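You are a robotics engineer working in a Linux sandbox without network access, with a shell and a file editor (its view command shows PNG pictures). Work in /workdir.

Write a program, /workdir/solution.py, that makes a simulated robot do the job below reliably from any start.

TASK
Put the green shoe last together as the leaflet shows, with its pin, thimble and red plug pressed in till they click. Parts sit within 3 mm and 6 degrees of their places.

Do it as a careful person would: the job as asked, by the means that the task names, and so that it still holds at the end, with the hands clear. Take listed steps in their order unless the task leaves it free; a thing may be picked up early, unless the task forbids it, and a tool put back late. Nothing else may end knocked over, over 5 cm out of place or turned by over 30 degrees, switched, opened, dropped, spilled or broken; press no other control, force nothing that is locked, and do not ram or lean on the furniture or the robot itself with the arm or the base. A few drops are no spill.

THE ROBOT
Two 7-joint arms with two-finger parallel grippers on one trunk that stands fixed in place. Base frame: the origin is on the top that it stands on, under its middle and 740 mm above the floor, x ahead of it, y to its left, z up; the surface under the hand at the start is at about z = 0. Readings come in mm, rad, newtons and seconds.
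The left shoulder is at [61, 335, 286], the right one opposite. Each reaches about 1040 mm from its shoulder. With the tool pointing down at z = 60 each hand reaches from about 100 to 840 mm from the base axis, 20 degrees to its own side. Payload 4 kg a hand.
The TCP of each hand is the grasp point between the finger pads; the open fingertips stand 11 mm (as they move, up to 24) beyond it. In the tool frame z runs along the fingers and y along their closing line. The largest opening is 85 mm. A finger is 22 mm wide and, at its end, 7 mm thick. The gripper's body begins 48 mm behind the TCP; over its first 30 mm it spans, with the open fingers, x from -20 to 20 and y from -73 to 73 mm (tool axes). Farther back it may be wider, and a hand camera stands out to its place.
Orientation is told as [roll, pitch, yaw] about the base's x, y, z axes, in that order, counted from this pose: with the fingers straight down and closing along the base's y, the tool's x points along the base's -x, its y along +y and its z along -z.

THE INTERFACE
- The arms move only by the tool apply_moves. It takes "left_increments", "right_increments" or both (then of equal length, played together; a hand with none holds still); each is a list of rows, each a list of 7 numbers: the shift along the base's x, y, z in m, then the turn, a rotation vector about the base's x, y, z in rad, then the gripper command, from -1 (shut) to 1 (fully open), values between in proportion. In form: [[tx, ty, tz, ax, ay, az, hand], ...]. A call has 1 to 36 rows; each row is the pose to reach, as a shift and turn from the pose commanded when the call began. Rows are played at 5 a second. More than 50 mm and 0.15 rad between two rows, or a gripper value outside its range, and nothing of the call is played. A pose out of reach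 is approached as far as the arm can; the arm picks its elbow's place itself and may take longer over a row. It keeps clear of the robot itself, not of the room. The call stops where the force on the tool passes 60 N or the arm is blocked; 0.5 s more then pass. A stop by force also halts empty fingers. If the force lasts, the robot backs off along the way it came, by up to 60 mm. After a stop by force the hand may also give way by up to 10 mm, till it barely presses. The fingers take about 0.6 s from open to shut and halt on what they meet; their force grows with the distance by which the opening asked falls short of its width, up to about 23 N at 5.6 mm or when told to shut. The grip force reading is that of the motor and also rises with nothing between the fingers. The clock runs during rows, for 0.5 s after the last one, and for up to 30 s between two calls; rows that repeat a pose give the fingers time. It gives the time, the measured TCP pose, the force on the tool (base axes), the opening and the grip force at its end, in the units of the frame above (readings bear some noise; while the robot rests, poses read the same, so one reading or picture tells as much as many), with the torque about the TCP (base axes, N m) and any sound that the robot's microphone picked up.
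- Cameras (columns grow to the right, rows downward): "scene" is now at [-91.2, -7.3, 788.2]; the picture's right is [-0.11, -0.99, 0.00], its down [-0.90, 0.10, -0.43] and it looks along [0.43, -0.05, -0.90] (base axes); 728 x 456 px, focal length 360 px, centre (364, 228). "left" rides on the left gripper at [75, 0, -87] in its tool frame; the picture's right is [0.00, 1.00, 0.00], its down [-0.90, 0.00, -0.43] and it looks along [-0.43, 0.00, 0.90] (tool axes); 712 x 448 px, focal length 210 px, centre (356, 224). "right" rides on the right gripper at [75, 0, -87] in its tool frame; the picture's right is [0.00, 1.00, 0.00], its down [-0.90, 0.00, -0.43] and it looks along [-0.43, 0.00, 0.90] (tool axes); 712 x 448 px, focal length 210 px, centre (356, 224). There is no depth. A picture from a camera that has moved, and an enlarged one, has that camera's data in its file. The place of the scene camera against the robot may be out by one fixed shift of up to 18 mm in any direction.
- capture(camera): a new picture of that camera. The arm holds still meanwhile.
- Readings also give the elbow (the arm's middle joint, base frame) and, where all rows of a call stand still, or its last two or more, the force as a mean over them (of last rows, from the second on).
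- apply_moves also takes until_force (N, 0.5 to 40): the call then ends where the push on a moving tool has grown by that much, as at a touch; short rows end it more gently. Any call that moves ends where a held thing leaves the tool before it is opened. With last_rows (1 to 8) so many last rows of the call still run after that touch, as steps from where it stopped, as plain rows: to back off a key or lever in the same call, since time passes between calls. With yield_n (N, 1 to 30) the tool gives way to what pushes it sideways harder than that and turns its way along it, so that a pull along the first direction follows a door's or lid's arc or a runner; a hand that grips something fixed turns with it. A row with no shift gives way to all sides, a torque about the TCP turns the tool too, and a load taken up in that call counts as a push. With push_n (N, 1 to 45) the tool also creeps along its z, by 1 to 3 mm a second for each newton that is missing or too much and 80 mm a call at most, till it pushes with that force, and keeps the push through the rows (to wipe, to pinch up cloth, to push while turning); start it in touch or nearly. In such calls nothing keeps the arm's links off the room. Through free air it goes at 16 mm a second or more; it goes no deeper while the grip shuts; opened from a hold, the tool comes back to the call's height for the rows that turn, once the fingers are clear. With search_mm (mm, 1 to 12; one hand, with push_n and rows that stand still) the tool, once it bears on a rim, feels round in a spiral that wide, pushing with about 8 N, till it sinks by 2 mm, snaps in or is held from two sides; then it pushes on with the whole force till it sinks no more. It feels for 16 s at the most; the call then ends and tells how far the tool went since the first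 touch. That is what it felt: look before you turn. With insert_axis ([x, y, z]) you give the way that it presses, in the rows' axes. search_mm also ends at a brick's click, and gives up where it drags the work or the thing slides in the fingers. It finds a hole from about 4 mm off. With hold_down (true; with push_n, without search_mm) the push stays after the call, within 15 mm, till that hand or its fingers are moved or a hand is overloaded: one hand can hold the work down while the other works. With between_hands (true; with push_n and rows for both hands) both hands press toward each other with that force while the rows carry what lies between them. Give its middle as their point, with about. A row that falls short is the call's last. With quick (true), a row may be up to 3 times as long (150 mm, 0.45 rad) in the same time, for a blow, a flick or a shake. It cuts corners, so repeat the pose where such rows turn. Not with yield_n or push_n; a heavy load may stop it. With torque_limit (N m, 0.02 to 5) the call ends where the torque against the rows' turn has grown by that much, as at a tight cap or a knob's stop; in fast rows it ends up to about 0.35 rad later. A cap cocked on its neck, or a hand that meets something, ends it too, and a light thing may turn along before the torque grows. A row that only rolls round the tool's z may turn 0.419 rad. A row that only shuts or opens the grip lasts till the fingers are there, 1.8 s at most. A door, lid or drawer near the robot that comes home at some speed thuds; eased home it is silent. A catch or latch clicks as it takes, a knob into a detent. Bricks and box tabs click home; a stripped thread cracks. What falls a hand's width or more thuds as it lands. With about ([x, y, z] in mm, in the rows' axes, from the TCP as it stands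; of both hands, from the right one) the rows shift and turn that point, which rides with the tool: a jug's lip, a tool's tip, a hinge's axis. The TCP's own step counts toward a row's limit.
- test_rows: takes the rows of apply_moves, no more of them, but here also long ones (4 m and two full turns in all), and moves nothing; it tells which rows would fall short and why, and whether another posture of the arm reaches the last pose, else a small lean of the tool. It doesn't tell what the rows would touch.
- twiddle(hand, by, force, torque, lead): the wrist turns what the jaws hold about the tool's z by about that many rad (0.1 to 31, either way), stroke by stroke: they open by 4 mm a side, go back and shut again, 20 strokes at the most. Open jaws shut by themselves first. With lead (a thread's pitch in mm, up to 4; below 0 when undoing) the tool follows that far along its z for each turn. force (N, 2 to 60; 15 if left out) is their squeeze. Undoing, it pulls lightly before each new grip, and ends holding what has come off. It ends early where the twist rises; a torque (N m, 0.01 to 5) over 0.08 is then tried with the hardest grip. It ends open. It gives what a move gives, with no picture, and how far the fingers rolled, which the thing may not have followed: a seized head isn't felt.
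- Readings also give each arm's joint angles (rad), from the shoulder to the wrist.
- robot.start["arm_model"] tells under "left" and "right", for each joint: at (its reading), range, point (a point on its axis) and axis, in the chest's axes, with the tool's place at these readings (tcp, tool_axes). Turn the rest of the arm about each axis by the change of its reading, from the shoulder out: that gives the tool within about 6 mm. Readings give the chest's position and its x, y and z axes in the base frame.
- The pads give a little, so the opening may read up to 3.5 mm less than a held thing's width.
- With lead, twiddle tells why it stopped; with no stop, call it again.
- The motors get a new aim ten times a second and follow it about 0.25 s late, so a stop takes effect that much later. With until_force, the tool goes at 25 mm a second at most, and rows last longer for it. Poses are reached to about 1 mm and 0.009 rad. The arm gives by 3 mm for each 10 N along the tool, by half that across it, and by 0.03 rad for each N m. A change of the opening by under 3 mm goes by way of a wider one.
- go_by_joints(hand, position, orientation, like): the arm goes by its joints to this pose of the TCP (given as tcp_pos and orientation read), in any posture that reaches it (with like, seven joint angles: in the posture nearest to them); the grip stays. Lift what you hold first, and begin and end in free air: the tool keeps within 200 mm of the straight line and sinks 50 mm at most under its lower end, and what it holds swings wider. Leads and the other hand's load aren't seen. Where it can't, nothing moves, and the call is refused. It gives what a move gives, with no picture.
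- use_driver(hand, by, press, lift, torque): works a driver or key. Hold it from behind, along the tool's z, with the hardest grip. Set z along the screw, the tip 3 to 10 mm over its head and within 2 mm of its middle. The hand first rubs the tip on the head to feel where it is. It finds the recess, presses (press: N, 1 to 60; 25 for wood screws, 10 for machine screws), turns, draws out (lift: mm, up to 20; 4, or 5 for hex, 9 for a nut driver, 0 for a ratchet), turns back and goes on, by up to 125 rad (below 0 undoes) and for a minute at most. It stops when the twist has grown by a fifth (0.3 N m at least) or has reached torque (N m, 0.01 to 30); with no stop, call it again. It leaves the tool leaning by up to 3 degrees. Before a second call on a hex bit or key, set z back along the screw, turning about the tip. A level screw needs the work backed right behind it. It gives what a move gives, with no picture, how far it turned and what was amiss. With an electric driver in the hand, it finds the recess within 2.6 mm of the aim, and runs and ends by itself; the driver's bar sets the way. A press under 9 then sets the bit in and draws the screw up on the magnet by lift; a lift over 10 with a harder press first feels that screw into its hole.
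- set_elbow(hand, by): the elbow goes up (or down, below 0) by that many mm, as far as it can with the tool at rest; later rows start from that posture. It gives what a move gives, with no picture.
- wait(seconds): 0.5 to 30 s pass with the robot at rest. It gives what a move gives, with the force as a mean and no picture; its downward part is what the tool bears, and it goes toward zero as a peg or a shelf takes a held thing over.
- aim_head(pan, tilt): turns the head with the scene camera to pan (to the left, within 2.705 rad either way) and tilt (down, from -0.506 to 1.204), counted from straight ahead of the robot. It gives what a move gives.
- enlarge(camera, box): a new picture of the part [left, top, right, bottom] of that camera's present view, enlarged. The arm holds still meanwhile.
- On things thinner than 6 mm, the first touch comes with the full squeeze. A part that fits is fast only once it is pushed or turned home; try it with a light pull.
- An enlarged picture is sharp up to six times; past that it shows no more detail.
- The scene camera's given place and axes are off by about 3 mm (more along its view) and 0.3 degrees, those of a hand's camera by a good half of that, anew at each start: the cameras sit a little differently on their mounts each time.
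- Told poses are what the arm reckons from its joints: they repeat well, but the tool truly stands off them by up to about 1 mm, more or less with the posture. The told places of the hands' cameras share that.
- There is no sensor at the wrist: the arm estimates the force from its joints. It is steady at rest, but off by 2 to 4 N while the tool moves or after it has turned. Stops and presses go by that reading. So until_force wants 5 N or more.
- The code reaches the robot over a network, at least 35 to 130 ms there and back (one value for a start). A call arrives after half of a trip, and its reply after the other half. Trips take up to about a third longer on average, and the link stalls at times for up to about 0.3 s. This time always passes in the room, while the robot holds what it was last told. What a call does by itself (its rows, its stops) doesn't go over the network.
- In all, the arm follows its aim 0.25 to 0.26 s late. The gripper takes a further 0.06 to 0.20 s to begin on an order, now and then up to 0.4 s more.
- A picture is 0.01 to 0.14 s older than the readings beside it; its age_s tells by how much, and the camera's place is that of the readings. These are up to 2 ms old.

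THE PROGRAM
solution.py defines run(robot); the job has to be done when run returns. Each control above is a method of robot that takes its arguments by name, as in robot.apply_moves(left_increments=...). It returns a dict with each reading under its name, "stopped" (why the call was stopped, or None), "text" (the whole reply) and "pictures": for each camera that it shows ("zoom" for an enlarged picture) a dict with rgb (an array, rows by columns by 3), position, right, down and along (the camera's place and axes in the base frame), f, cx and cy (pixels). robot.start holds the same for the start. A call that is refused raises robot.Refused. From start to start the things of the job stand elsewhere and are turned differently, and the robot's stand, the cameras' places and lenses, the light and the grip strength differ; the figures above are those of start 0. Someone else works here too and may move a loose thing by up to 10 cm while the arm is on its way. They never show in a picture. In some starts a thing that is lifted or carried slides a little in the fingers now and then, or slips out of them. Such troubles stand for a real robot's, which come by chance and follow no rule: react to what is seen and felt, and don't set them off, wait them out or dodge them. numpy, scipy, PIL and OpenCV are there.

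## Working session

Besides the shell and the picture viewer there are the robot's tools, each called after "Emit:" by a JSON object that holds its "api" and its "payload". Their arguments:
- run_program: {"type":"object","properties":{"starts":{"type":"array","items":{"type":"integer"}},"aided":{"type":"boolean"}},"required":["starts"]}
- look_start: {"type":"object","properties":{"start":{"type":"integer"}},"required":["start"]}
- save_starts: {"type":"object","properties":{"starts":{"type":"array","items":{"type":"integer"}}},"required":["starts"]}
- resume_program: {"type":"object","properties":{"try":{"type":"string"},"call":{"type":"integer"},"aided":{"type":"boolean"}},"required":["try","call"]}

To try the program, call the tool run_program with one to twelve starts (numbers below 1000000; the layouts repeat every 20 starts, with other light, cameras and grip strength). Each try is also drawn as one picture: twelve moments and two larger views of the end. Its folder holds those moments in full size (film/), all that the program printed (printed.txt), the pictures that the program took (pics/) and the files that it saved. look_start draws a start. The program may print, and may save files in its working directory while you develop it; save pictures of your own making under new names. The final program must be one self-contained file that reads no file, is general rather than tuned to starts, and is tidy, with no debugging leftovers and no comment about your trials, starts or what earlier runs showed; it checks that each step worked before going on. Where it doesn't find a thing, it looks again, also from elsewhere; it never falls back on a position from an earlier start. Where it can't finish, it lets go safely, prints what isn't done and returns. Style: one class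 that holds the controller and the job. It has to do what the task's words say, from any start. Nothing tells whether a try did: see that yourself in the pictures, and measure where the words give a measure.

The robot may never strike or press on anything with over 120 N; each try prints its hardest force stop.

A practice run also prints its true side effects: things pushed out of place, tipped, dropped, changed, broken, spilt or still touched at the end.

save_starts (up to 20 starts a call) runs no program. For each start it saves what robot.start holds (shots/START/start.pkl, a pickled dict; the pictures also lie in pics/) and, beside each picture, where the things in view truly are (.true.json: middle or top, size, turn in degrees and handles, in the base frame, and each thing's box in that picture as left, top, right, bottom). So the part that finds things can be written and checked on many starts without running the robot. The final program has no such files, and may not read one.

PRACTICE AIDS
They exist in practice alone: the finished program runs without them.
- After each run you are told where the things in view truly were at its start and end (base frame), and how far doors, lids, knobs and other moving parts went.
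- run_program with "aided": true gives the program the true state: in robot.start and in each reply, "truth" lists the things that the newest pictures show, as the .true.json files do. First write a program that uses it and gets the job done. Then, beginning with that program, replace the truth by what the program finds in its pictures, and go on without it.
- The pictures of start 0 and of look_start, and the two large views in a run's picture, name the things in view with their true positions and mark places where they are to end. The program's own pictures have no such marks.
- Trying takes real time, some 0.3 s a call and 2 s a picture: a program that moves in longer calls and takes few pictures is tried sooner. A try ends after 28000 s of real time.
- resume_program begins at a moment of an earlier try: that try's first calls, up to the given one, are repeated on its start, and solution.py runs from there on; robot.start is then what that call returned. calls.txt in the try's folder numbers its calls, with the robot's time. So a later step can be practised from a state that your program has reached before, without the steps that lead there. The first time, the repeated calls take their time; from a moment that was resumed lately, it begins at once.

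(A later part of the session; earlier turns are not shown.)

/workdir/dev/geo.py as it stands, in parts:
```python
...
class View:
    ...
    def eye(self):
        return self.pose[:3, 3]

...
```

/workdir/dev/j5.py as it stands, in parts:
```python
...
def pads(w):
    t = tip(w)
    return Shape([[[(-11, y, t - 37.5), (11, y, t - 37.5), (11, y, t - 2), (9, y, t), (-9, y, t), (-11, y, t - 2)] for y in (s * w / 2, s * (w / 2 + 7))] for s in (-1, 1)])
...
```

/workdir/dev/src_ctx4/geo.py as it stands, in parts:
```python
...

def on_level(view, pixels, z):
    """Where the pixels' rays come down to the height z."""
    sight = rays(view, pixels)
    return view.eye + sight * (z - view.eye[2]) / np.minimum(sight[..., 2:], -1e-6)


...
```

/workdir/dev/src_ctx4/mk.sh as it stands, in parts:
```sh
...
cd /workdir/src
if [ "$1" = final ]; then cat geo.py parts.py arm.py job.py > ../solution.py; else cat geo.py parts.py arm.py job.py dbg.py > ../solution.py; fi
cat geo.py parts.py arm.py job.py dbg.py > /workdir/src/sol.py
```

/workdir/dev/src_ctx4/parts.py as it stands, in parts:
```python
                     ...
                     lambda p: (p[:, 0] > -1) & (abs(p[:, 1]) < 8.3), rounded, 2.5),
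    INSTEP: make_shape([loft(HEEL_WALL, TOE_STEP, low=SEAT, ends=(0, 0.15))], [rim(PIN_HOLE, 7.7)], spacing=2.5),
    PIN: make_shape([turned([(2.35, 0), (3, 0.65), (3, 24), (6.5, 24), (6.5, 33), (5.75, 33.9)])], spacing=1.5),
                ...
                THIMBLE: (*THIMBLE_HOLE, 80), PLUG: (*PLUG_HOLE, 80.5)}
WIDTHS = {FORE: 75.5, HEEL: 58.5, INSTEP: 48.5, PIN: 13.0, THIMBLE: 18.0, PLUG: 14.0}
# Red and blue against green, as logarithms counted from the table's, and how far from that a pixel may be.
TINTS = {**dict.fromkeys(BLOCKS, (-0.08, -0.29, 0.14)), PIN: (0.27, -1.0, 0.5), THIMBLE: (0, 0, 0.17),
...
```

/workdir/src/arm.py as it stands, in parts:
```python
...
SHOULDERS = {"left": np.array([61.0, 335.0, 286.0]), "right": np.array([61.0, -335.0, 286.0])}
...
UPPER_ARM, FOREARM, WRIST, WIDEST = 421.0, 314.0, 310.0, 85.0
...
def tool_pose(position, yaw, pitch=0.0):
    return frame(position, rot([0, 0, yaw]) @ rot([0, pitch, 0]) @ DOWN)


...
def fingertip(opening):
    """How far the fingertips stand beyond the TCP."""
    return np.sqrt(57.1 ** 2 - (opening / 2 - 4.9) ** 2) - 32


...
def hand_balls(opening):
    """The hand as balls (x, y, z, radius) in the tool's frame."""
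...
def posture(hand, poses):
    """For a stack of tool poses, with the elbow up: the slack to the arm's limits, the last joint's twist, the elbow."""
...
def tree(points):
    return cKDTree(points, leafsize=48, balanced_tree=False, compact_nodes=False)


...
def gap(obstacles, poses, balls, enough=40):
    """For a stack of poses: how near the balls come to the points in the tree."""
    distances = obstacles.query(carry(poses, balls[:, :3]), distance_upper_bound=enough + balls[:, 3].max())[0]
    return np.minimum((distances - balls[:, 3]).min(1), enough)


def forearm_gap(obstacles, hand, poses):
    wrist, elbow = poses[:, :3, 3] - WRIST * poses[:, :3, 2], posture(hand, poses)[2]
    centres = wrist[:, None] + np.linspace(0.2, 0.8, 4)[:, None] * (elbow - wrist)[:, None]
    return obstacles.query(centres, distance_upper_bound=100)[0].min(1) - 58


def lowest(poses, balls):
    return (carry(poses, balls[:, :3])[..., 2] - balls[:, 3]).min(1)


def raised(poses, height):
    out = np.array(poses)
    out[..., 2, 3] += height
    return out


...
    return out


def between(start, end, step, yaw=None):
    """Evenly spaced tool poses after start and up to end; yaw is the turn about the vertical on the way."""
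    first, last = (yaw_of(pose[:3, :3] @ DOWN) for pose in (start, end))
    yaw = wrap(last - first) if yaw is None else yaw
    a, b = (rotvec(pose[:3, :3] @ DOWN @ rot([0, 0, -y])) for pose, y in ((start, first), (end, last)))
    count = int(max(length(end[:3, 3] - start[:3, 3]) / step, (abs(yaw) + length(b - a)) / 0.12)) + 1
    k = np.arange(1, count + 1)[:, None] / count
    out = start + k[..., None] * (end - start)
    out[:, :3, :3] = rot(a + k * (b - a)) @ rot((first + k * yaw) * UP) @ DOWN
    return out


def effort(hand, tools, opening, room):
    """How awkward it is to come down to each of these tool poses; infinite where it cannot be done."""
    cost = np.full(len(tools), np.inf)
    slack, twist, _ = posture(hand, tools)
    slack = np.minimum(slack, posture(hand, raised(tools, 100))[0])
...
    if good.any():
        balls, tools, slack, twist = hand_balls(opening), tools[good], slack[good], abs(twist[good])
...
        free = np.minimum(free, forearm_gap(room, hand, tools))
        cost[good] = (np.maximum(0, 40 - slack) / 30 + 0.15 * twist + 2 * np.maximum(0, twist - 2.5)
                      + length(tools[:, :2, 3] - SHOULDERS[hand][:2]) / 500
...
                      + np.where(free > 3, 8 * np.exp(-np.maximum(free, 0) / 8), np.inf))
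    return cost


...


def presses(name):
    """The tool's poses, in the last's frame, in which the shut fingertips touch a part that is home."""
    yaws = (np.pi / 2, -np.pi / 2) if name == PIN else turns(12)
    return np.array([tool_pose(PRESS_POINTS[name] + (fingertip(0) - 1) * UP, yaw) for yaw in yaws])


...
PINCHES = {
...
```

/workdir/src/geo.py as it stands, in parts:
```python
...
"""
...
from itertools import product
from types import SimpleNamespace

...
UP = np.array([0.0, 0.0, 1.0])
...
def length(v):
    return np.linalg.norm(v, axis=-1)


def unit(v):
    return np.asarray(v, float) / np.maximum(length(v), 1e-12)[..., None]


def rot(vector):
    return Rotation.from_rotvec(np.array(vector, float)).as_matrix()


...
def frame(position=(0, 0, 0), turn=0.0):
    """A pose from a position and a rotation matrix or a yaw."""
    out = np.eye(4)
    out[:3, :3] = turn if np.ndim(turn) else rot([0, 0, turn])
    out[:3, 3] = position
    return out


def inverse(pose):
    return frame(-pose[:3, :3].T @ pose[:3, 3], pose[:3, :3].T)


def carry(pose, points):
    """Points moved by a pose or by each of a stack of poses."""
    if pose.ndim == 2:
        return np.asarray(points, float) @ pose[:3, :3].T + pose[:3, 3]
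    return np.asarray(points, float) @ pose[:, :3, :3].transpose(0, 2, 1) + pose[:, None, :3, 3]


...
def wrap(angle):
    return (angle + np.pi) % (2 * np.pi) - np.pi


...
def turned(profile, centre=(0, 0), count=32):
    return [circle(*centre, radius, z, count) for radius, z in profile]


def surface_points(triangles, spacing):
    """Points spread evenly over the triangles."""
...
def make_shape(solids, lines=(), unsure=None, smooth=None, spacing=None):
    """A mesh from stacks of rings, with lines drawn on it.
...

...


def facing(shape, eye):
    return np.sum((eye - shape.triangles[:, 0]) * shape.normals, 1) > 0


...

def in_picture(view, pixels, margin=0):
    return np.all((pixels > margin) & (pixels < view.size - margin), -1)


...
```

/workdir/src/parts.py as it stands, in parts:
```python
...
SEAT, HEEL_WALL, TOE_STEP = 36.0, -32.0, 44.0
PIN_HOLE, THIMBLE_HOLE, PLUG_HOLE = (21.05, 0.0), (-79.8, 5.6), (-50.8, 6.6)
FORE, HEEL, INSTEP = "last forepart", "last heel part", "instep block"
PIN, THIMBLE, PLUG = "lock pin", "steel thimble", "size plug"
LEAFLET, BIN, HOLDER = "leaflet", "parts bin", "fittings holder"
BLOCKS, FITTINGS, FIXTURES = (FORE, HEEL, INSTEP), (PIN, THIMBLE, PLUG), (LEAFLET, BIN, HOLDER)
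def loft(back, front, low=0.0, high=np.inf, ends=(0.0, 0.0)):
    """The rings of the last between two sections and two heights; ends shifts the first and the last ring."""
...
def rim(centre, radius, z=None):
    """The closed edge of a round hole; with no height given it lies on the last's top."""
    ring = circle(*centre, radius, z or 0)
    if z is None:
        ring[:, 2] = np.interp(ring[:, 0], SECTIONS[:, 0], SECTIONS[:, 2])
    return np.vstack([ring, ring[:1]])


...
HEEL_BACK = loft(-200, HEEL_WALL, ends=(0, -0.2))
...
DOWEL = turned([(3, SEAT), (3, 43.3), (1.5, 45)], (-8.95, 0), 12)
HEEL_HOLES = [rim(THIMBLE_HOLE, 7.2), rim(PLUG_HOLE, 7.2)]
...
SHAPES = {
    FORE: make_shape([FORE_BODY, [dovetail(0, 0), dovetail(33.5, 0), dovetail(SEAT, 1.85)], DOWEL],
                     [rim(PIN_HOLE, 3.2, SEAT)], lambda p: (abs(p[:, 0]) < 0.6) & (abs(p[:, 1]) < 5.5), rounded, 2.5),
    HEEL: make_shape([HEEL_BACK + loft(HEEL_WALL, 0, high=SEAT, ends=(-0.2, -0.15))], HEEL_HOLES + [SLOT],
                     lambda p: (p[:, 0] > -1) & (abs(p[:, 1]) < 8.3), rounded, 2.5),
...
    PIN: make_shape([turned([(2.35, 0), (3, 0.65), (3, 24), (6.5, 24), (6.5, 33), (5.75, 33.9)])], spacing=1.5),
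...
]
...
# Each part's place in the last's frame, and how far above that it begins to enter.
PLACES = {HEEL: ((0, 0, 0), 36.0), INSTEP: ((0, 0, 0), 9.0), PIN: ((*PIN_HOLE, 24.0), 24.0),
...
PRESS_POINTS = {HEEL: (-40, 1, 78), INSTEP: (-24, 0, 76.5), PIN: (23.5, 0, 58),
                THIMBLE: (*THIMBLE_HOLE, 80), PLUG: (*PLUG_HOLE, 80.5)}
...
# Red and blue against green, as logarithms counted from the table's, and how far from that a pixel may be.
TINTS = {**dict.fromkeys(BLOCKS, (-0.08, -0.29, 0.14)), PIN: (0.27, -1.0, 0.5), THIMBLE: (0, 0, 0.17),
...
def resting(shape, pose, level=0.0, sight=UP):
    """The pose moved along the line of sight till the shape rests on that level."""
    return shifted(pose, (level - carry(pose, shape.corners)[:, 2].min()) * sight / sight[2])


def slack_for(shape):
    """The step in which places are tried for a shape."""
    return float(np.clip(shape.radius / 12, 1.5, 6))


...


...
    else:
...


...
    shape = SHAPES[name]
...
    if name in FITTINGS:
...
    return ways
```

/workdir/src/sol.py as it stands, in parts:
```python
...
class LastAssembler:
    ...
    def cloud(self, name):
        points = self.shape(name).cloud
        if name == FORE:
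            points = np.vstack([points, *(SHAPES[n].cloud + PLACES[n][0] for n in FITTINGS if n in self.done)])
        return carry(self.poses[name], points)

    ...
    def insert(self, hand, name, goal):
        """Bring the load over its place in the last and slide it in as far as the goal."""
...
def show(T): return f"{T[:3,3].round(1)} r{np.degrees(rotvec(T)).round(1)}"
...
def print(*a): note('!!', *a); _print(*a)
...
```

```bash
cd /workdir; rm -rf dev/src_ctx4; cp -r src dev/src_ctx4; cd src; python3 - <<'E'
g=open('geo.py').read()
g=g.replace("from itertools import product\n","from functools import cache\nfrom itertools import product\n")
a=g.index("def on_level("); b=g.index("def in_picture(")
g=g[:a]+g[b:]
g=g.replace('''def facing(shape, eye):''','''def top_over(cloud, points):
    """The height of a cloud's top over each of the points; zero beside it."""
    nearest = cKDTree(cloud[:, :2]).query(points[..., :2], k=12, distance_upper_bound=2.3)[1]
    return np.append(cloud[:, 2], 0)[nearest].max(-1)


def facing(shape, eye):''')
open('geo.py','w').write(g)

p=open('parts.py').read()
p=p.replace('''    INSTEP: make_shape([loft(HEEL_WALL, TOE_STEP, low=SEAT, ends=(0, 0.15))], [rim(PIN_HOLE, 7.7)], spacing=2.5),''','''    INSTEP: make_shape([INSTEP_BODY], [rim(PIN_HOLE, 7.7)], spacing=2.5),''')
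p=p.replace('''DOWEL = turned(''','''INSTEP_BODY = loft(HEEL_WALL, TOE_STEP, low=SEAT, ends=(0, 0.15))
DOWEL = turned(''')
p=p.replace('''# Each part's place in''','''# A seated instep block lies flush with the last: only its hole is sure to show.
SEATED = {**SHAPES, INSTEP: make_shape([INSTEP_BODY], [rim(PIN_HOLE, 7.7)], lambda p: p[:, 2] > 0, spacing=2.5)}
# Each part's place in''')
p=p.replace('''WIDTHS = {FORE: 75.5, HEEL: 58.5, INSTEP: 48.5, PIN: 13.0, THIMBLE: 18.0, PLUG: 14.0}
''','''# What points down, in a part's own frame, when it has fallen over.
FALLEN = {HEEL: [(0.09, 0.97, 0.21), (-0.03, -0.98, 0.2), (0.8, 0, 0.61), (0, 0, 1), (1, 0, 0), (-1, 0, 0)],
          INSTEP: [(0.46, 0, 0.89), (0.17, -0.92, 0.36), (-0.05, 0.96, 0.28), (-1, 0, 0)],
          PIN: [(1, 0, -0.165), (0, 0, 1)], THIMBLE: [(1, 0, -0.07), (0, 0, 1)], PLUG: [(1, 0, 0)]}
# How far a block may lean, to the side and lengthwise, and still settle on its sole.
LEANS = {HEEL: (0.44, 0.8), INSTEP: (0.8, 1.05)}
''')
a=p.index("def rests(")
p=p[:a]+'''def laid(shape, down):
    """The pose in which a shape rests with this direction of its own pointing down, its middle over the origin."""
    turn = rot(unit(np.cross(UP, down) + (0, 1e-9, 0)) * np.arccos(-unit(down)[2]))
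    return resting(shape, frame(turn=turn) @ frame(-shape.middle))


def rests(name, shape, disorder):
    """The poses in which to look for a thing: upright (0), fallen over (1) or caught askew (2)."""
    yaws = wrap(turns(int(np.pi * shape.radius / slack_for(shape) / (1 + disorder / 2))))
    yaws = yaws[abs(yaws) < {LEAFLET: 0.65, BIN: 1.6, HOLDER: 1.6}.get(name, 4)]
    if disorder < 2:
        downs = FALLEN.get(name, []) if disorder else [-UP]
    else:
        downs = [rot(side * UP) @ rot([0, -lean, 0]) @ -UP for lean in (0.2, 0.55, 0.95, 1.35, 1.9, 2.5)
                 for side in turns(1 if name in FITTINGS else int(3 + 10 * np.sin(lean)))]
    return [frame(turn=yaw) @ laid(shape, down) for down in downs
            for yaw in (yaws[:1] if name in FITTINGS and not down[0] else yaws)]


def leavings(name):
    """The poses in which a part may be left on the table, the price of each, and the pose in which it then settles."""
    shape = SHAPES[name]
    upright = laid(shape, -UP)
    ways = [(upright, 0.0, upright)] + [(laid(shape, down), 3.0, laid(shape, down)) for down in FALLEN.get(name, [])]
    if name in FITTINGS:
        ways += [(pose @ frame(turn=np.pi), price, pose @ frame(turn=np.pi)) for pose, price, _ in ways[1:2]]
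    for (axis, lean), share in product(zip(np.eye(3), LEANS.get(name, ())), (0.5, -0.5, 1, -1)):
        ways.append((laid(shape, rot(axis * lean * share) @ -UP), 4 * abs(share), upright))
    return ways
'''
open('parts.py','w').write(p)

r=open('arm.py').read()
r=r.replace('''def between(start''','''def drawn_back(tools, height):
    """Tool poses moved up in the plane of their finger pads."""
    out, across = np.array(tools), tools[..., :3, 1]
    out[..., :3, 3] += height * unit(UP - across * across[..., 2:])
    return out


def between(start''')
a=r.index("def effort(")
r=r[:a]+'''def effort(hand, tools, opening, room):
    """How awkward it is to come down to each of these tool poses; infinite where it cannot be done."""
    cost = np.full(len(tools), np.inf)
    slack, twist, _ = posture(hand, tools)
    slack = np.minimum(slack, posture(hand, raised(tools, 100))[0])
    good = slack > 0
    if good.any():
        balls, tools, slack, twist = hand_balls(opening), tools[good], slack[good], abs(twist[good])
        free = np.min([gap(room, drawn_back(tools, height), balls) for height in (0, 20, 45, 75, 105)], 0)
        free = np.minimum(free, forearm_gap(room, hand, tools))
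        cost[good] = (np.maximum(0, 40 - slack) / 30 + 0.15 * twist + 2 * np.maximum(0, twist - 2.5)
                      + length(tools[:, :2, 3] - SHOULDERS[hand][:2]) / 500
                      + 1.5 * np.arccos(np.minimum(-tools[:, 2, 2], 1)) + 3 * abs(tools[:, 2, 1])
                      + np.where(free > 3, 8 * np.exp(-np.maximum(free, 0) / 8), np.inf))
    return cost


def opening_for(width):
    return min(WIDEST, width + (30 if width > 40 else 18))


def presses(name):
    """The tool's poses, in the last's frame, in which the shut fingertips touch a part that is home."""
    yaws = (np.pi / 2, -np.pi / 2) if name == PIN else turns(12)
    return np.array([tool_pose(PRESS_POINTS[name] + (fingertip(0) - 1) * UP, yaw) for yaw in yaws])


# Where a part can be pinched without being squeezed out. Each row: the point between the pads; the turn that brings the
# closing line there from the part's y; the width; how far that point lies from a leaning pad's middle line, and behind
# the fingertips; the range of leans in degrees; the price.
ACROSS, ALONG, ENDWISE = (0, 0, 0), (0, 0, np.pi / 2), (np.pi / 2, 0, 0)
PINCHES = {
    FORE: [((48, 6.7, 12), ACROSS, 75.5, 3, 7, (0, 45), 0)],
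    HEEL: [((-63, 4.6, 22), (0, 0, -0.04), 59, 0, 6, (0, 0), 0), ((-63, 4.6, 22), (0, 0, -0.04), 59, 0, 2, (15, 180), 0),
           ((-70.5, 5, 47), ALONG, 77, 5, 6, (0, 90), 2), ((-62, 4.5, 39), ENDWISE, 78, 0, 6, (0, 180), 3)],
    INSTEP: [((-19, -0.4, 40), ACROSS, 48.5, 9, 2, (0, 45), 0), ((-12, -0.3, 40), ACROSS, 49, 9, 2, (45, 75), 1),
             ((-8, 0, 38), ACROSS, 50, 0, 6, (90, 180), 1), ((6, 3, 39.5), ALONG, 76, 7, 2, (0, 0), 2),
             ((6, 3, 39.5), ALONG, 76, 3, 5, (30, 180), 2)],
    PIN: [((0, 0, 29), ACROSS, 13, 8, 3, (0, 45), 0), ((0, 0, 24), ACROSS, 13, -3.5, 0, (45, 45), 1),
          ((0, 0, 27), ACROSS, 13, 0, 4, (90, 90), 1), ((0, 0, 33), ACROSS, 13, 3.5, 0, (135, 135), 1),
          ((0, 0, 31), ACROSS, 13, 0, 0, (180, 180), 1), ((0, 0, 17), ENDWISE, 34, 5, 1.5, (0, 30), 3)],
    THIMBLE: [((0, 0, 28.5), ACROSS, 18, 8, 3, (0, 45), 0), ((0, 0, 22), ACROSS, 18, -1, 0, (45, 45), 1),
              ((0, 0, 24), ACROSS, 18, 0, 5, (90, 90), 1), ((0, 0, 20), ACROSS, 14, 2.5, 0, (135, 135), 1),
              ((0, 0, 20), ACROSS, 14, 0, 0, (180, 180), 1), ((0, 0, 16), ENDWISE, 32, 5, 4, (0, 30), 3)],
    PLUG: [((0, 0, 9), ACROSS, 14, 8, 3, (0, 45), 0), ((0, 0, 4), ACROSS, 14, -2.5, 0, (45, 45), 1),
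           ((0, 0, 6.5), ACROSS, 14, 0, 5, (90, 90), 1), ((0, 0, 6.5), ENDWISE, 13, 5, 4, (0, 30), 3)],
}


@cache
def holds(name):
    """The ways to hold a part, each with the part's pose in the tool's frame."""
    ways, body = [], tree(SHAPES[name].cloud)
    for point, turn, width, edge, depth, (least, most), price in PINCHES[name]:
        leans = [lean for lean in range(-165, 181, 15) if least <= abs(lean) <= most]
        for yaw, lean in product((0, np.pi) if name in BLOCKS else (0,), np.radians(leans)):
            tool = frame(point, rot(turn)) @ tool_pose((0, 0, 0), yaw, lean)
            tool = tool @ frame((edge * np.sign(lean), 0, depth - fingertip(width)))
            if gap(body, tool[None], hand_balls(opening_for(width)))[0] > 1.2:
                ways.append(SimpleNamespace(name=name, held=inverse(tool), width=width, price=price))
    return ways
'''
open('arm.py','w').write(r)
E
cat geo.py parts.py arm.py > /tmp/base.py; cat > x3.py <<'E'
import sys; sys.path.insert(0,'/tmp')
from base import *
np.set_printoptions(suppress=True, linewidth=200)
for name in (*BLOCKS,*FITTINGS):
    S=SHAPES[name]; fine=surface_points(S.triangles,0.5)
    H=holds(name); W=leavings(name); print(name,len(H),len(W),[len(rests(name,S,d)) for d in range(3)])
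    spins=[frame(turn=a) for a in (turns(24) if name in FITTINGS else [0])]
    for h in H:
        tool=inverse(h.held); p=carry(h.held,fine); t=fingertip(h.width)
        def w(dx,dz):
            q=p[(abs(p[:,0]-dx)<11)&(p[:,2]<t+dz)&(p[:,2]>t+dz-37)]
            return (q[:,1].max(),q[:,1].min()) if len(q) else (0,0)
        w0=w(0,0); ws=[np.subtract(*w(*d)) for d in ((0,-3),(3,0),(-3,0))]
        ok=[]
        for k,(pose,price,_) in enumerate(W):
            T=np.array([pose@s@tool for s in (spins if k in (1,len(W)-1) and name in FITTINGS and abs(tool[2,1])>.5 else spins[:1])]); lo=lowest(T,hand_balls(h.width))
            g=(T[:,2,2]<-0.45)&(abs(T[:,2,1])<0.5)
            if g.any() and lo[g].max()>-1.5: ok.append(f'{k}:{lo[g].max():.1f}')
        if name in FITTINGS or (tool[:3,1]@(0.3,1,0.2)>0 and ok):
            print('  z',tool[:3,2].round(2),'y',tool[:3,1].round(1),'w',h.width,np.round(w0,1),'slope',((np.subtract(*w0)-np.array(ws))/6).round(2),' '.join(ok))
E
python3 x3.py | cut -c1-170
```

```text
last forepart 12 1 [38, 0, 1045]
  z [ 0.5   0.   -0.87] y [0. 1. 0.] w 75.5 [ 37.9 -37.9] slope [ 0. -0.  0.] 0:3.0
  z [ 0.26  0.   -0.97] y [0. 1. 0.] w 75.5 [ 37.9 -37.9] slope [0. 0. 0.] 0:4.0
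  z [ 0.  0. -1.] y [0. 1. 0.] w 75.5 [ 37.9 -37.9] slope [0. 0. 0.] 0:5.0
  z [-0.26  0.   -0.97] y [0. 1. 0.] w 75.5 [ 37.9 -37.9] slope [0.   0.01 0.  ] 0:4.0
  z [-0.5   0.   -0.87] y [0. 1. 0.] w 75.5 [ 37.9 -37.9] slope [0.   0.01 0.  ] 0:3.0
  z [-0.71  0.   -0.71] y [0. 1. 0.] w 75.5 [ 37.9 -37.9] slope [0.   0.01 0.  ] 0:2.3
last heel part 102 15 [38, 150, 1045]
  z [ 0.  0. -1.] y [0. 1. 0.] w 59 [ 30.2 -29.8] slope [ 0.03 -0.03  0.04] 0:16.0 7:14.2 8:14.7 9:11.6 10:12.6 11:28.9 12:35.5 13:36.2 14:48.3
  z [ 0.26 -0.01  0.97] y [0. 1. 0.] w 59 [ 30.5 -30. ] slope [ 0.    0.04 -0.02] 3:50.1 4:52.1
  z [ 0.5  -0.02  0.87] y [0. 1. 0.] w 59 [ 30.6 -30. ] slope [0.   0.01 0.  ] 3:52.4 4:49.9 5:30.5
  z [ 0.71 -0.03  0.71] y [0. 1. 0.] w 59 [ 30.6 -30. ] slope [0. 0. 0.] 3:54.4 4:47.8 5:53.3
  z [ 0.87 -0.03  0.5 ] y [0. 1. 0.] w 59 [ 30.6 -30. ] slope [0. 0. 0.] 3:54.4 4:46.3 5:55.4
  z [ 0.97 -0.04  0.26] y [0. 1. 0.] w 59 [ 30.6 -30. ] slope [0. 0. 0.] 3:52.5 5:57.5 14:30.1
  z [ 1.   -0.04 -0.  ] y [0. 1. 0.] w 59 [ 30.6 -30. ] slope [0.   0.   0.03] 3:50.2 5:59.5 14:51.3
  z [ 0.97 -0.04 -0.26] y [0. 1. 0.] w 59 [ 30.4 -29.9] slope [ 0.   -0.04  0.03] 3:48.3 5:57.5 12:32.3 14:53.4
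  z [ 0.87 -0.03 -0.5 ] y [0. 1. 0.] w 59 [ 30.3 -29.8] slope [ 0.   -0.03  0.04] 5:55.4 10:3.6 12:37.0 14:55.6
  z [ 0.71 -0.03 -0.71] y [0. 1. 0.] w 59 [ 30.2 -29.8] slope [ 0.   -0.04  0.05] 0:13.7 5:53.3 7:12.1 8:12.7 9:9.9 10:11.1 12:39.3 14:57.4
  z [ 0.5  -0.02 -0.87] y [0. 1. 0.] w 59 [ 30.1 -29.8] slope [ 0.01 -0.04  0.04] 0:15.8 5:51.7 7:14.1 8:14.8 9:11.7 10:12.9 11:23.7 12:41.3 14:55.4
  z [ 0.26 -0.01 -0.97] y [0. 1. 0.] w 59 [ 30.1 -29.7] slope [ 0.02 -0.04  0.04] 0:18.0 7:16.2 8:16.8 9:13.5 10:14.7 11:30.3 12:41.2 13:13.9 14:53.2
  z [-0.26  0.01 -0.97] y [0. 1. 0.] w 59 [ 30.  -29.6] slope [ 0.07 -0.02  0.02] 0:18.0 7:16.3 8:16.7 9:13.7 10:14.4 11:34.6 12:36.9 13:41.1 14:49.6
  z [-0.5   0.02 -0.87] y [0. 1. 0.] w 59 [ 29.8 -29.6] slope [ 0.08  0.01 -0.01] 0:15.8 6:13.6 7:14.3 8:14.6 9:11.9 10:12.6 11:34.7 12:35.0 13:43.3
  z [-0.71  0.03 -0.71] y [0. 1. 0.] w 59 [ 29.7 -29.7] slope [ 0.08  0.01 -0.  ] 0:13.7 6:36.4 7:12.2 8:12.6 9:10.1 10:10.8 11:32.7 13:45.3
  z [-0.87  0.03 -0.5 ] y [0. 1. 0.] w 59 [ 29.6 -29.7] slope [0.1  0.01 0.  ] 0:12.2 6:38.5 7:10.7 8:11.1 9:8.7 11:30.4 13:43.5
  z [-0.71  0.03  0.71] y [0. 1. 0.] w 59 [ 30.1 -29.8] slope [ 0.01  0.04 -0.04] 4:47.8 6:36.4
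  z [-0.5   0.02  0.87] y [0. 1. 0.] w 59 [ 30.1 -29.8] slope [ 0.    0.04 -0.04] 4:49.9 6:34.8
  z [-0.26  0.01  0.97] y [0. 1. 0.] w 59 [ 30.2 -29.9] slope [ 0.    0.04 -0.04] 4:52.1
  z [-0.  0.  1.] y [0. 1. 0.] w 59 [ 30.3 -29.9] slope [ 0.    0.04 -0.04] 3:44.6 4:54.1
  z [-0. -1. -0.] y [ 1. -0.  0.] w 77 [ 38.3 -38.5] slope [0. 0. 0.] 2:15.7
  z [-0.   -0.97 -0.26] y [ 1. -0.  0.] w 77 [ 38.3 -38.5] slope [0. 0. 0.] 2:12.7 8:14.1 10:46.4
  z [-0.   -0.87 -0.5 ] y [ 1. -0.  0.] w 77 [ 38.3 -38.5] slope [0. 0. 0.] 0:14.3 2:10.0 8:44.8 10:48.0 11:26.4 12:38.8
  z [-0.   -0.71 -0.71] y [ 1. -0.  0.] w 77 [ 38.3 -38.5] slope [ 0.  0. -0.] 0:39.4 2:8.3 7:24.6 8:45.2 10:48.6 11:34.9 12:47.3
  z [-0.   -0.5  -0.87] y [ 1. -0.  0.] w 77 [ 38.3 -38.5] slope [0. 0. 0.] 0:39.9 7:44.2 8:45.8 9:32.5 10:49.1 11:35.3 12:47.7
  z [-0.   -0.26 -0.97] y [ 1. -0.  0.] w 77 [ 38.3 -38.5] slope [0. 0. 0.] 0:40.4 7:44.7 8:46.3 9:46.5 10:47.1 11:35.6 12:48.0
  z [ 0.  0. -1.] y [ 1. -0.  0.] w 77 [ 38.3 -38.5] slope [0. 0. 0.] 0:41.0 7:44.2 8:44.8 9:45.0 10:46.3 11:36.1 12:48.5
  z [ 0.    0.26 -0.97] y [ 1. -0.  0.] w 77 [ 38.3 -38.5] slope [ 0.  0. -0.] 0:40.4 7:45.7 8:45.4 9:45.8 10:47.8 11:35.6 12:48.0
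  z [ 0.    0.5  -0.87] y [ 1. -0.  0.] w 77 [ 38.3 -38.5] slope [0. 0. 0.] 0:39.9 7:45.1 8:44.9 9:47.8 10:47.7 11:35.3 12:47.7
  z [ 0.    0.71 -0.71] y [ 1. -0.  0.] w 77 [ 38.3 -38.5] slope [0. 0. 0.] 0:39.4 7:44.5 8:44.9 9:47.3 11:34.9 12:47.3
  z [ 0.    0.87 -0.5 ] y [ 1. -0.  0.] w 77 [ 38.3 -38.5] slope [0. 0. 0.] 0:39.5 1:7.0 7:44.2 9:46.7 11:35.0 12:47.4
  z [ 0.    0.97 -0.26] y [ 1. -0.  0.] w 77 [ 38.3 -38.5] slope [0. 0. 0.] 1:9.6 7:44.3 9:46.4
  z [ 0.  1. -0.] y [ 1. -0.  0.] w 77 [ 38.3 -38.5] slope [0. 0. 0.] 1:12.6
  z [ 0.26 -0.97  0.  ] y [0. 0. 1.] w 78 [ 39.1 -39. ] slope [ 0.  0. -0.] 2:10.3
  z [ 0.5  -0.87  0.  ] y [0. 0. 1.] w 78 [ 39.1 -39. ] slope [0. 0. 0.] 2:8.6 5:24.6
  z [ 0.71 -0.71  0.  ] y [0. 0. 1.] w 78 [ 39.1 -39. ] slope [0. 0. 0.] 2:7.3 5:50.7
  z [ 0.87 -0.5   0.  ] y [0. 0. 1.] w 78 [ 39.1 -39. ] slope [0. 0. 0.] 2:6.6 5:52.2
  z [ 0.97 -0.26  0.  ] y [0. 0. 1.] w 78 [ 39.1 -39. ] slope [ 0. -0.  0.] 5:54.0
  z [ 1.  0. -0.] y [0. 0. 1.] w 78 [ 39.1 -39. ] slope [ 0.  0. -0.] 5:55.9
  z [ 0.97  0.26 -0.  ] y [0. 0. 1.] w 78 [ 39.1 -39. ] slope [0. 0. 0.] 5:54.0
  z [ 0.87  0.5  -0.  ] y [0. 0. 1.] w 78 [ 39.1 -39. ] slope [0. 0. 0.] 1:1.8 5:52.2
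  z [ 0.71  0.71 -0.  ] y [0. 0. 1.] w 78 [ 39.1 -39. ] slope [0. 0. 0.] 1:7.0 5:50.7
  z [ 0.5   0.87 -0.  ] y [0. 0. 1.] w 78 [ 39.1 -39. ] slope [0. 0. 0.] 1:8.6 5:50.0
  z [ 0.26  0.97 -0.  ] y [0. 0. 1.] w 78 [ 39.1 -39. ] slope [ 0. -0.  0.] 1:10.3
  z [ 0.  1. -0.] y [0. 0. 1.] w 78 [ 39.1 -39. ] slope [ 0. -0.  0.] 1:10.8
  z [-0.26  0.97 -0.  ] y [0. 0. 1.] w 78 [ 39.1 -39. ] slope [ 0. -0.  0.] 1:9.1
  z [-0.5   0.87 -0.  ] y [0. 0. 1.] w 78 [ 39.1 -39. ] slope [ 0. -0.  0.] 1:7.4 6:9.8
  z [-0.71 -0.71  0.  ] y [0. 0. 1.] w 78 [ 39.1 -39. ] slope [ 0.  0. -0.] 2:7.5 6:35.9
  z [-0.5  -0.87  0.  ] y [0. 0. 1.] w 78 [ 39.1 -39. ] slope [ 0.  0. -0.] 2:9.0 6:35.2
  z [-0.26 -0.97  0.  ] y [0. 0. 1.] w 78 [ 39.1 -39. ] slope [ 0.  0. -0.] 2:10.7
  z [-0. -1.  0.] y [0. 0. 1.] w 78 [ 39.1 -39. ] slope [ 0.  0. -0.] 2:12.1
instep block 96 13 [37, 100, 990]
  z [ 0.71  0.   -0.71] y [0. 1. 0.] w 48.5 [ 23.9 -23.9] slope [ 0.18 -0.1   0.14] 0:2.1 5:2.7 6:0.6 10:33.4 12:50.4
  z [ 0.5   0.   -0.87] y [0. 1. 0.] w 48.5 [ 23.8 -23.9] slope [ 0.2  -0.08  0.09] 0:2.3 5:2.9 6:0.8 10:33.1 12:46.0
  z [ 0.26  0.   -0.97] y [0. 1. 0.] w 48.5 [ 24.2 -23.8] slope [ 0.25 -0.03  0.01] 0:2.3 5:2.7 6:0.6 9:8.1 10:28.8 12:42.1
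  z [ 0.  0. -1.] y [0. 1. 0.] w 48.5 [ 24.5 -24. ] slope [ 0.23 -0.02 -0.08] 0:2.0 5:2.4 6:0.3 9:3.8 10:28.9 12:46.9
  z [-0.26  0.   -0.97] y [0. 1. 0.] w 48.5 [ 24.  -23.9] slope [ 0.22  0.04 -0.08] 0:2.3 5:2.7 6:0.6 9:3.6 10:33.2 11:-1.4
  z [-0.5   0.   -0.87] y [0. 1. 0.] w 48.5 [ 23.8 -24. ] slope [ 0.16  0.13 -0.16] 0:2.3 5:2.9 6:0.8 9:8.0 10:33.1 11:2.5
  z [-0.71  0.   -0.71] y [0. 1. 0.] w 48.5 [ 23.9 -23.9] slope [ 0.14  0.18 -0.16] 0:2.1 5:2.7 6:0.6 9:8.3 11:6.9
  z [ 0.97  0.   -0.26] y [0. 1. 0.] w 49 [ 24.2 -24.1] slope [ 0.09 -0.14  0.22] 10:29.7 12:49.0
  z [ 0.87  0.   -0.5 ] y [0. 1. 0.] w 49 [ 24.2 -24.2] slope [ 0.15 -0.1   0.2 ] 10:29.9 12:48.6
  z [ 0.71  0.   -0.71] y [0. 1. 0.] w 49 [ 24.2 -24.2] slope [ 0.19 -0.1   0.14] 0:2.1 5:2.6 6:0.6 10:29.9 12:44.3
  z [-0.71  0.   -0.71] y [0. 1. 0.] w 49 [ 24.2 -24.2] slope [ 0.14  0.19 -0.18] 0:2.1 4:5.4 5:2.6 6:0.6 9:11.8 11:13.0
  z [-0.87  0.   -0.5 ] y [0. 1. 0.] w 49 [ 24.2 -24.2] slope [ 0.1   0.21 -0.2 ] 0:2.0 4:9.3 5:2.5 6:0.4 9:11.8 11:17.3
  z [-0.97  0.   -0.26] y [0. 1. 0.] w 49 [ 24.7 -24.1] slope [ 0.03  0.27 -0.23] 4:13.7 9:11.6 11:17.7
  z [0.26 0.   0.97] y [0. 1. 0.] w 50 [ 26.2 -24.9] slope [ 0.   -0.06  0.06] 1:20.3
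  z [0.5  0.   0.87] y [0. 1. 0.] w 50 [ 26.3 -24.9] slope [ 0.04 -0.06  0.06] 1:21.5
  z [0.71 0.   0.71] y [0. 1. 0.] w 50 [ 26.1 -24.9] slope [0.08 0.   0.02] 1:19.7
  z [0.87 0.   0.5 ] y [0. 1. 0.] w 50 [ 25.9 -24.9] slope [0.09 0.   0.  ] 1:17.9 12:13.2
  z [0.97 0.   0.26] y [0. 1. 0.] w 50 [ 25.7 -24.9] slope [0.08 0.   0.  ] 1:16.6 12:35.1
  z [ 1.  0. -0.] y [0. 1. 0.] w 50 [ 25.6 -24.9] slope [0.07 0.   0.  ] 1:16.0 12:36.6
  z [-1.  0. -0.] y [0. 1. 0.] w 50 [ 28.1 -24.9] slope [-0.07  0.    0.  ] 4:18.0 9:1.9 11:12.2
  z [-0.97  0.    0.26] y [0. 1. 0.] w 50 [ 28.2 -24.9] slope [-0.07  0.    0.  ] 4:16.1 11:10.7
  z [-0.87  0.    0.5 ] y [0. 1. 0.] w 50 [ 27.6 -24.9] slope [ 0.   -0.1   0.08] 4:14.4 11:10.0
  z [-0.71  0.    0.71] y [0. 1. 0.] w 50 [ 26.9 -24.9] slope [ 0.   -0.07  0.08] 4:12.9
  z [-0.5   0.    0.87] y [0. 1. 0.] w 50 [ 26.5 -24.9] slope [ 0.   -0.06  0.06] 1:1.1 4:12.2
  z [-0.26  0.    0.97] y [0. 1. 0.] w 50 [ 26.3 -24.9] slope [ 0.   -0.05  0.06] 1:17.0
  z [-0.  0.  1.] y [0. 1. 0.] w 50 [ 26.2 -24.9] slope [ 0.   -0.06  0.06] 1:18.5
  z [ 0.  0. -1.] y [ 1. -0.  0.] w 76 [ 38.2 -38. ] slope [0. 0. 0.] 0:1.5 5:8.5 6:9.0 7:13.1 8:14.1
  z [-0.   -0.26  0.97] y [ 1. -0.  0.] w 76 [ 38.2 -38. ] slope [0. 0. 0.] 2:5.7
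  z [-0.   -0.5   0.87] y [ 1. -0.  0.] w 76 [ 38.2 -38. ] slope [0. 0. 0.] 2:9.6
  z [-0.   -0.71  0.71] y [ 1. -0.  0.] w 76 [ 38.2 -38. ] slope [0. 0. 0.] 2:10.7
  z [-0.   -0.87  0.5 ] y [ 1. -0.  0.] w 76 [ 38.2 -38. ] slope [0. 0. 0.] 2:11.7
  z [-0.   -0.97  0.26] y [ 1. -0.  0.] w 76 [ 38.2 -38. ] slope [0. 0. 0.] 2:11.2
  z [-0. -1. -0.] y [ 1. -0.  0.] w 76 [ 38.2 -38. ] slope [0. 0. 0.] 2:8.7 8:14.2
  z [-0.   -0.97 -0.26] y [ 1. -0.  0.] w 76 [ 38.2 -38. ] slope [0. 0. 0.] 2:6.2 6:-0.9 8:15.2
  z [-0.   -0.87 -0.5 ] y [ 1. -0.  0.] w 76 [ 38.2 -38. ] slope [0. 0. 0.] 2:4.3 6:6.3 8:16.4
  z [-0.   -0.71 -0.71] y [ 1. -0.  0.] w 76 [ 38.2 -38. ] slope [0. 0. 0.] 6:7.5 8:17.3
  z [-0.   -0.5  -0.87] y [ 1. -0.  0.] w 76 [ 38.2 -38. ] slope [0. 0. 0.] 6:8.5 8:14.6
  z [ 0.    0.5  -0.87] y [ 1. -0.  0.] w 76 [ 38.2 -38. ] slope [0. 0. 0.] 5:8.0 6:5.5 7:13.6
  z [ 0.    0.71 -0.71] y [ 1. -0.  0.] w 76 [ 38.2 -38. ] slope [0. 0. 0.] 5:7.0 7:16.3
  z [ 0.    0.87 -0.5 ] y [ 1. -0.  0.] w 76 [ 38.2 -38. ] slope [0. 0. 0.] 3:8.7 5:5.7 7:15.4
  z [ 0.    0.97 -0.26] y [ 1. -0.  0.] w 76 [ 38.2 -38. ] slope [0. 0. 0.] 3:10.9 5:5.0 7:14.2
  z [ 0.  1. -0.] y [ 1. -0.  0.] w 76 [ 38.2 -38. ] slope [0. 0. 0.] 3:13.5 7:13.2
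  z [0.   0.97 0.26] y [ 1. -0.  0.] w 76 [ 38.2 -38. ] slope [0. 0. 0.] 3:16.1 7:12.7
  z [0.   0.87 0.5 ] y [ 1. -0.  0.] w 76 [ 38.2 -38. ] slope [0. 0. 0.] 3:15.3
  z [0.   0.71 0.71] y [ 1. -0.  0.] w 76 [ 38.2 -38. ] slope [0. 0. 0.] 3:14.2
  z [0.   0.5  0.87] y [ 1. -0.  0.] w 76 [ 38.2 -38. ] slope [0. 0. 0.] 3:13.1
  z [0.   0.26 0.97] y [ 1. -0.  0.] w 76 [ 38.2 -38. ] slope [0. 0. 0.] 3:12.6
lock pin 19 4 [1, 25, 108]
  z [ 0.71  0.   -0.71] y [0. 1. 0.] w 13 [ 6.5 -6.5] slope [0. 0. 0.] 0:25.7
  z [ 0.5   0.   -0.87] y [0. 1. 0.] w 13 [ 6.5 -6.5] slope [0. 0. 0.] 0:26.0
  z [ 0.26  0.   -0.97] y [0. 1. 0.] w 13 [ 6.5 -6.5] slope [0. 0. 0.] 0:26.1
  z [ 0.  0. -1.] y [0. 1. 0.] w 13 [ 6.5 -6.5] slope [0. 0. 0.] 0:26.0
  z [-0.26  0.   -0.97] y [0. 1. 0.] w 13 [ 6.5 -6.5] slope [0. 0. 0.] 0:26.1
  z [-0.5   0.   -0.87] y [0. 1. 0.] w 13 [ 6.5 -6.5] slope [0. 0. 0.] 0:26.0
  z [-0.71  0.   -0.71] y [0. 1. 0.] w 13 [ 6.5 -6.5] slope [0. 0. 0.] 0:25.7
  z [ 0.71  0.   -0.71] y [0. 1. 0.] w 13 [ 6.5 -6.5] slope [0. 0. 0.] 0:14.7 1:3.4
  z [-0.71  0.   -0.71] y [0. 1. 0.] w 13 [ 6.5 -6.5] slope [0. 0. 0.] 0:14.7 3:3.4
  z [ 1.  0. -0.] y [0. 1. 0.] w 13 [ 6.5 -6.5] slope [0. 0. 0.] 1:2.0
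  z [-1.  0. -0.] y [0. 1. 0.] w 13 [ 6.5 -6.5] slope [0. 0. 0.] 3:2.0
  z [0.71 0.   0.71] y [0. 1. 0.] w 13 [ 6.5 -6.5] slope [0. 0. 0.] 
  z [-0.71  0.    0.71] y [0. 1. 0.] w 13 [ 6.5 -6.5] slope [0. 0. 0.] 3:2.9
  z [-0.  0.  1.] y [0. 1. 0.] w 13 [ 6.5 -6.5] slope [0. 0. 0.] 2:2.9
  z [ 0.5   0.87 -0.  ] y [0. 0. 1.] w 34 [ 16.9 -17. ] slope [0. 0. 0.] 1:0.8 3:0.8
  z [ 0.26  0.97 -0.  ] y [0. 0. 1.] w 34 [ 16.9 -17. ] slope [0. 0. 0.] 1:0.8 3:0.8
  z [ 0.  1. -0.] y [0. 0. 1.] w 34 [ 16.9 -17. ] slope [0. 0. 0.] 1:0.8 3:0.8
  z [-0.26  0.97 -0.  ] y [0. 0. 1.] w 34 [ 16.9 -17. ] slope [0. 0. 0.] 1:0.8 3:0.8
  z [-0.5   0.87 -0.  ] y [0. 0. 1.] w 34 [ 16.9 -17. ] slope [0. 0. 0.] 1:0.8 3:0.8
steel thimble 19 4 [1, 26, 108]
  z [ 0.71  0.   -0.71] y [0. 1. 0.] w 18 [ 9. -9.] slope [0. 0. 0.] 0:25.2
  z [ 0.5   0.   -0.87] y [0. 1. 0.] w 18 [ 9. -9.] slope [0. 0. 0.] 0:25.5
  z [ 0.26  0.   -0.97] y [0. 1. 0.] w 18 [ 9. -9.] slope [0. 0. 0.] 0:25.6
  z [ 0.  0. -1.] y [0. 1. 0.] w 18 [ 9. -9.] slope [0. 0. 0.] 0:25.5
  z [-0.26  0.   -0.97] y [0. 1. 0.] w 18 [ 9. -9.] slope [0. 0. 0.] 0:25.6
  z [-0.5   0.   -0.87] y [0. 1. 0.] w 18 [ 9. -9.] slope [0. 0. 0.] 0:25.5
  z [-0.71  0.   -0.71] y [0. 1. 0.] w 18 [ 9. -9.] slope [0. 0. 0.] 0:25.2
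  z [ 0.71  0.   -0.71] y [0. 1. 0.] w 18 [ 9. -9.] slope [0. 0. 0.] 0:14.4 1:2.9
  z [-0.71  0.   -0.71] y [0. 1. 0.] w 18 [ 9. -9.] slope [0. 0. 0.] 0:14.4 3:2.9
  z [ 1.  0. -0.] y [0. 1. 0.] w 18 [ 9. -9.] slope [0. 0. 0.] 1:3.1
  z [-1.  0. -0.] y [0. 1. 0.] w 18 [ 9. -9.] slope [0. 0. 0.] 3:3.1
  z [0.71 0.   0.71] y [0. 1. 0.] w 14 [ 7. -7.] slope [0. 0. 0.] 1:2.8 2:3.3
  z [-0.71  0.    0.71] y [0. 1. 0.] w 14 [ 7. -7.] slope [0. 0. 0.] 2:3.3 3:2.8
  z [-0.  0.  1.] y [0. 1. 0.] w 14 [ 7. -7.] slope [0. 0. 0.] 2:11.9
  z [ 0.5   0.87 -0.  ] y [0. 0. 1.] w 32 [ 16. -16.] slope [0. 0. 0.] 1:2.7 3:2.7
  z [ 0.26  0.97 -0.  ] y [0. 0. 1.] w 32 [ 16. -16.] slope [0. 0. 0.] 1:2.7 3:2.7
  z [ 0.  1. -0.] y [0. 0. 1.] w 32 [ 16. -16.] slope [0. 0. 0.] 1:2.7 3:2.7
  z [-0.26  0.97 -0.  ] y [0. 0. 1.] w 32 [ 16. -16.] slope [0. 0. 0.] 1:2.7 3:2.7
  z [-0.5   0.87 -0.  ] y [0. 0. 1.] w 32 [ 16. -16.] slope [0. 0. 0.] 1:2.7 3:2.7
size plug 16 3 [1, 12, 54]
  z [ 0.71  0.   -0.71] y [0. 1. 0.] w 14 [ 7. -7.] slope [0. 0. 0.] 0:5.7
  z [ 0.5   0.   -0.87] y [0. 1. 0.] w 14 [ 7. -7.] slope [0. 0. 0.] 0:6.0
  z [ 0.26  0.   -0.97] y [0. 1. 0.] w 14 [ 7. -7.] slope [0. 0. 0.] 0:6.1
  z [ 0.  0. -1.] y [0. 1. 0.] w 14 [ 7. -7.] slope [0. 0. 0.] 0:6.0
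  z [-0.26  0.   -0.97] y [0. 1. 0.] w 14 [ 7. -7.] slope [0. 0. 0.] 0:6.1
  z [-0.5   0.   -0.87] y [0. 1. 0.] w 14 [ 7. -7.] slope [0. 0. 0.] 0:6.0
  z [-0.71  0.   -0.71] y [0. 1. 0.] w 14 [ 7. -7.] slope [0. 0. 0.] 0:5.7
  z [ 0.71  0.   -0.71] y [0. 1. 0.] w 14 [ 7. -7.] slope [0. 0. 0.] 1:1.9
  z [-0.71  0.   -0.71] y [0. 1. 0.] w 14 [ 7. -7.] slope [0. 0. 0.] 2:1.9
  z [ 1.  0. -0.] y [0. 1. 0.] w 14 [ 7. -7.] slope [0. 0. 0.] 1:2.0
  z [-1.  0. -0.] y [0. 1. 0.] w 14 [ 7. -7.] slope [0. 0. 0.] 2:2.0
  z [ 0.5   0.87 -0.  ] y [0. 0. 1.] w 13 [ 6.5 -6.5] slope [0. 0. 0.] 1:3.0 2:3.0
  z [ 0.26  0.97 -0.  ] y [0. 0. 1.] w 13 [ 6.5 -6.5] slope [0. 0. 0.] 1:3.0 2:3.0
  z [ 0.  1. -0.] y [0. 0. 1.] w 13 [ 6.5 -6.5] slope [0. 0. 0.] 1:3.0 2:3.0
  z [-0.26  0.97 -0.  ] y [0. 0. 1.] w 13 [ 6.5 -6.5] slope [0. 0. 0.] 1:3.0 2:3.0
  z [-0.5   0.87 -0.  ] y [0. 0. 1.] w 13 [ 6.5 -6.5] slope [0. 0. 0.] 1:3.0 2:3.0
```

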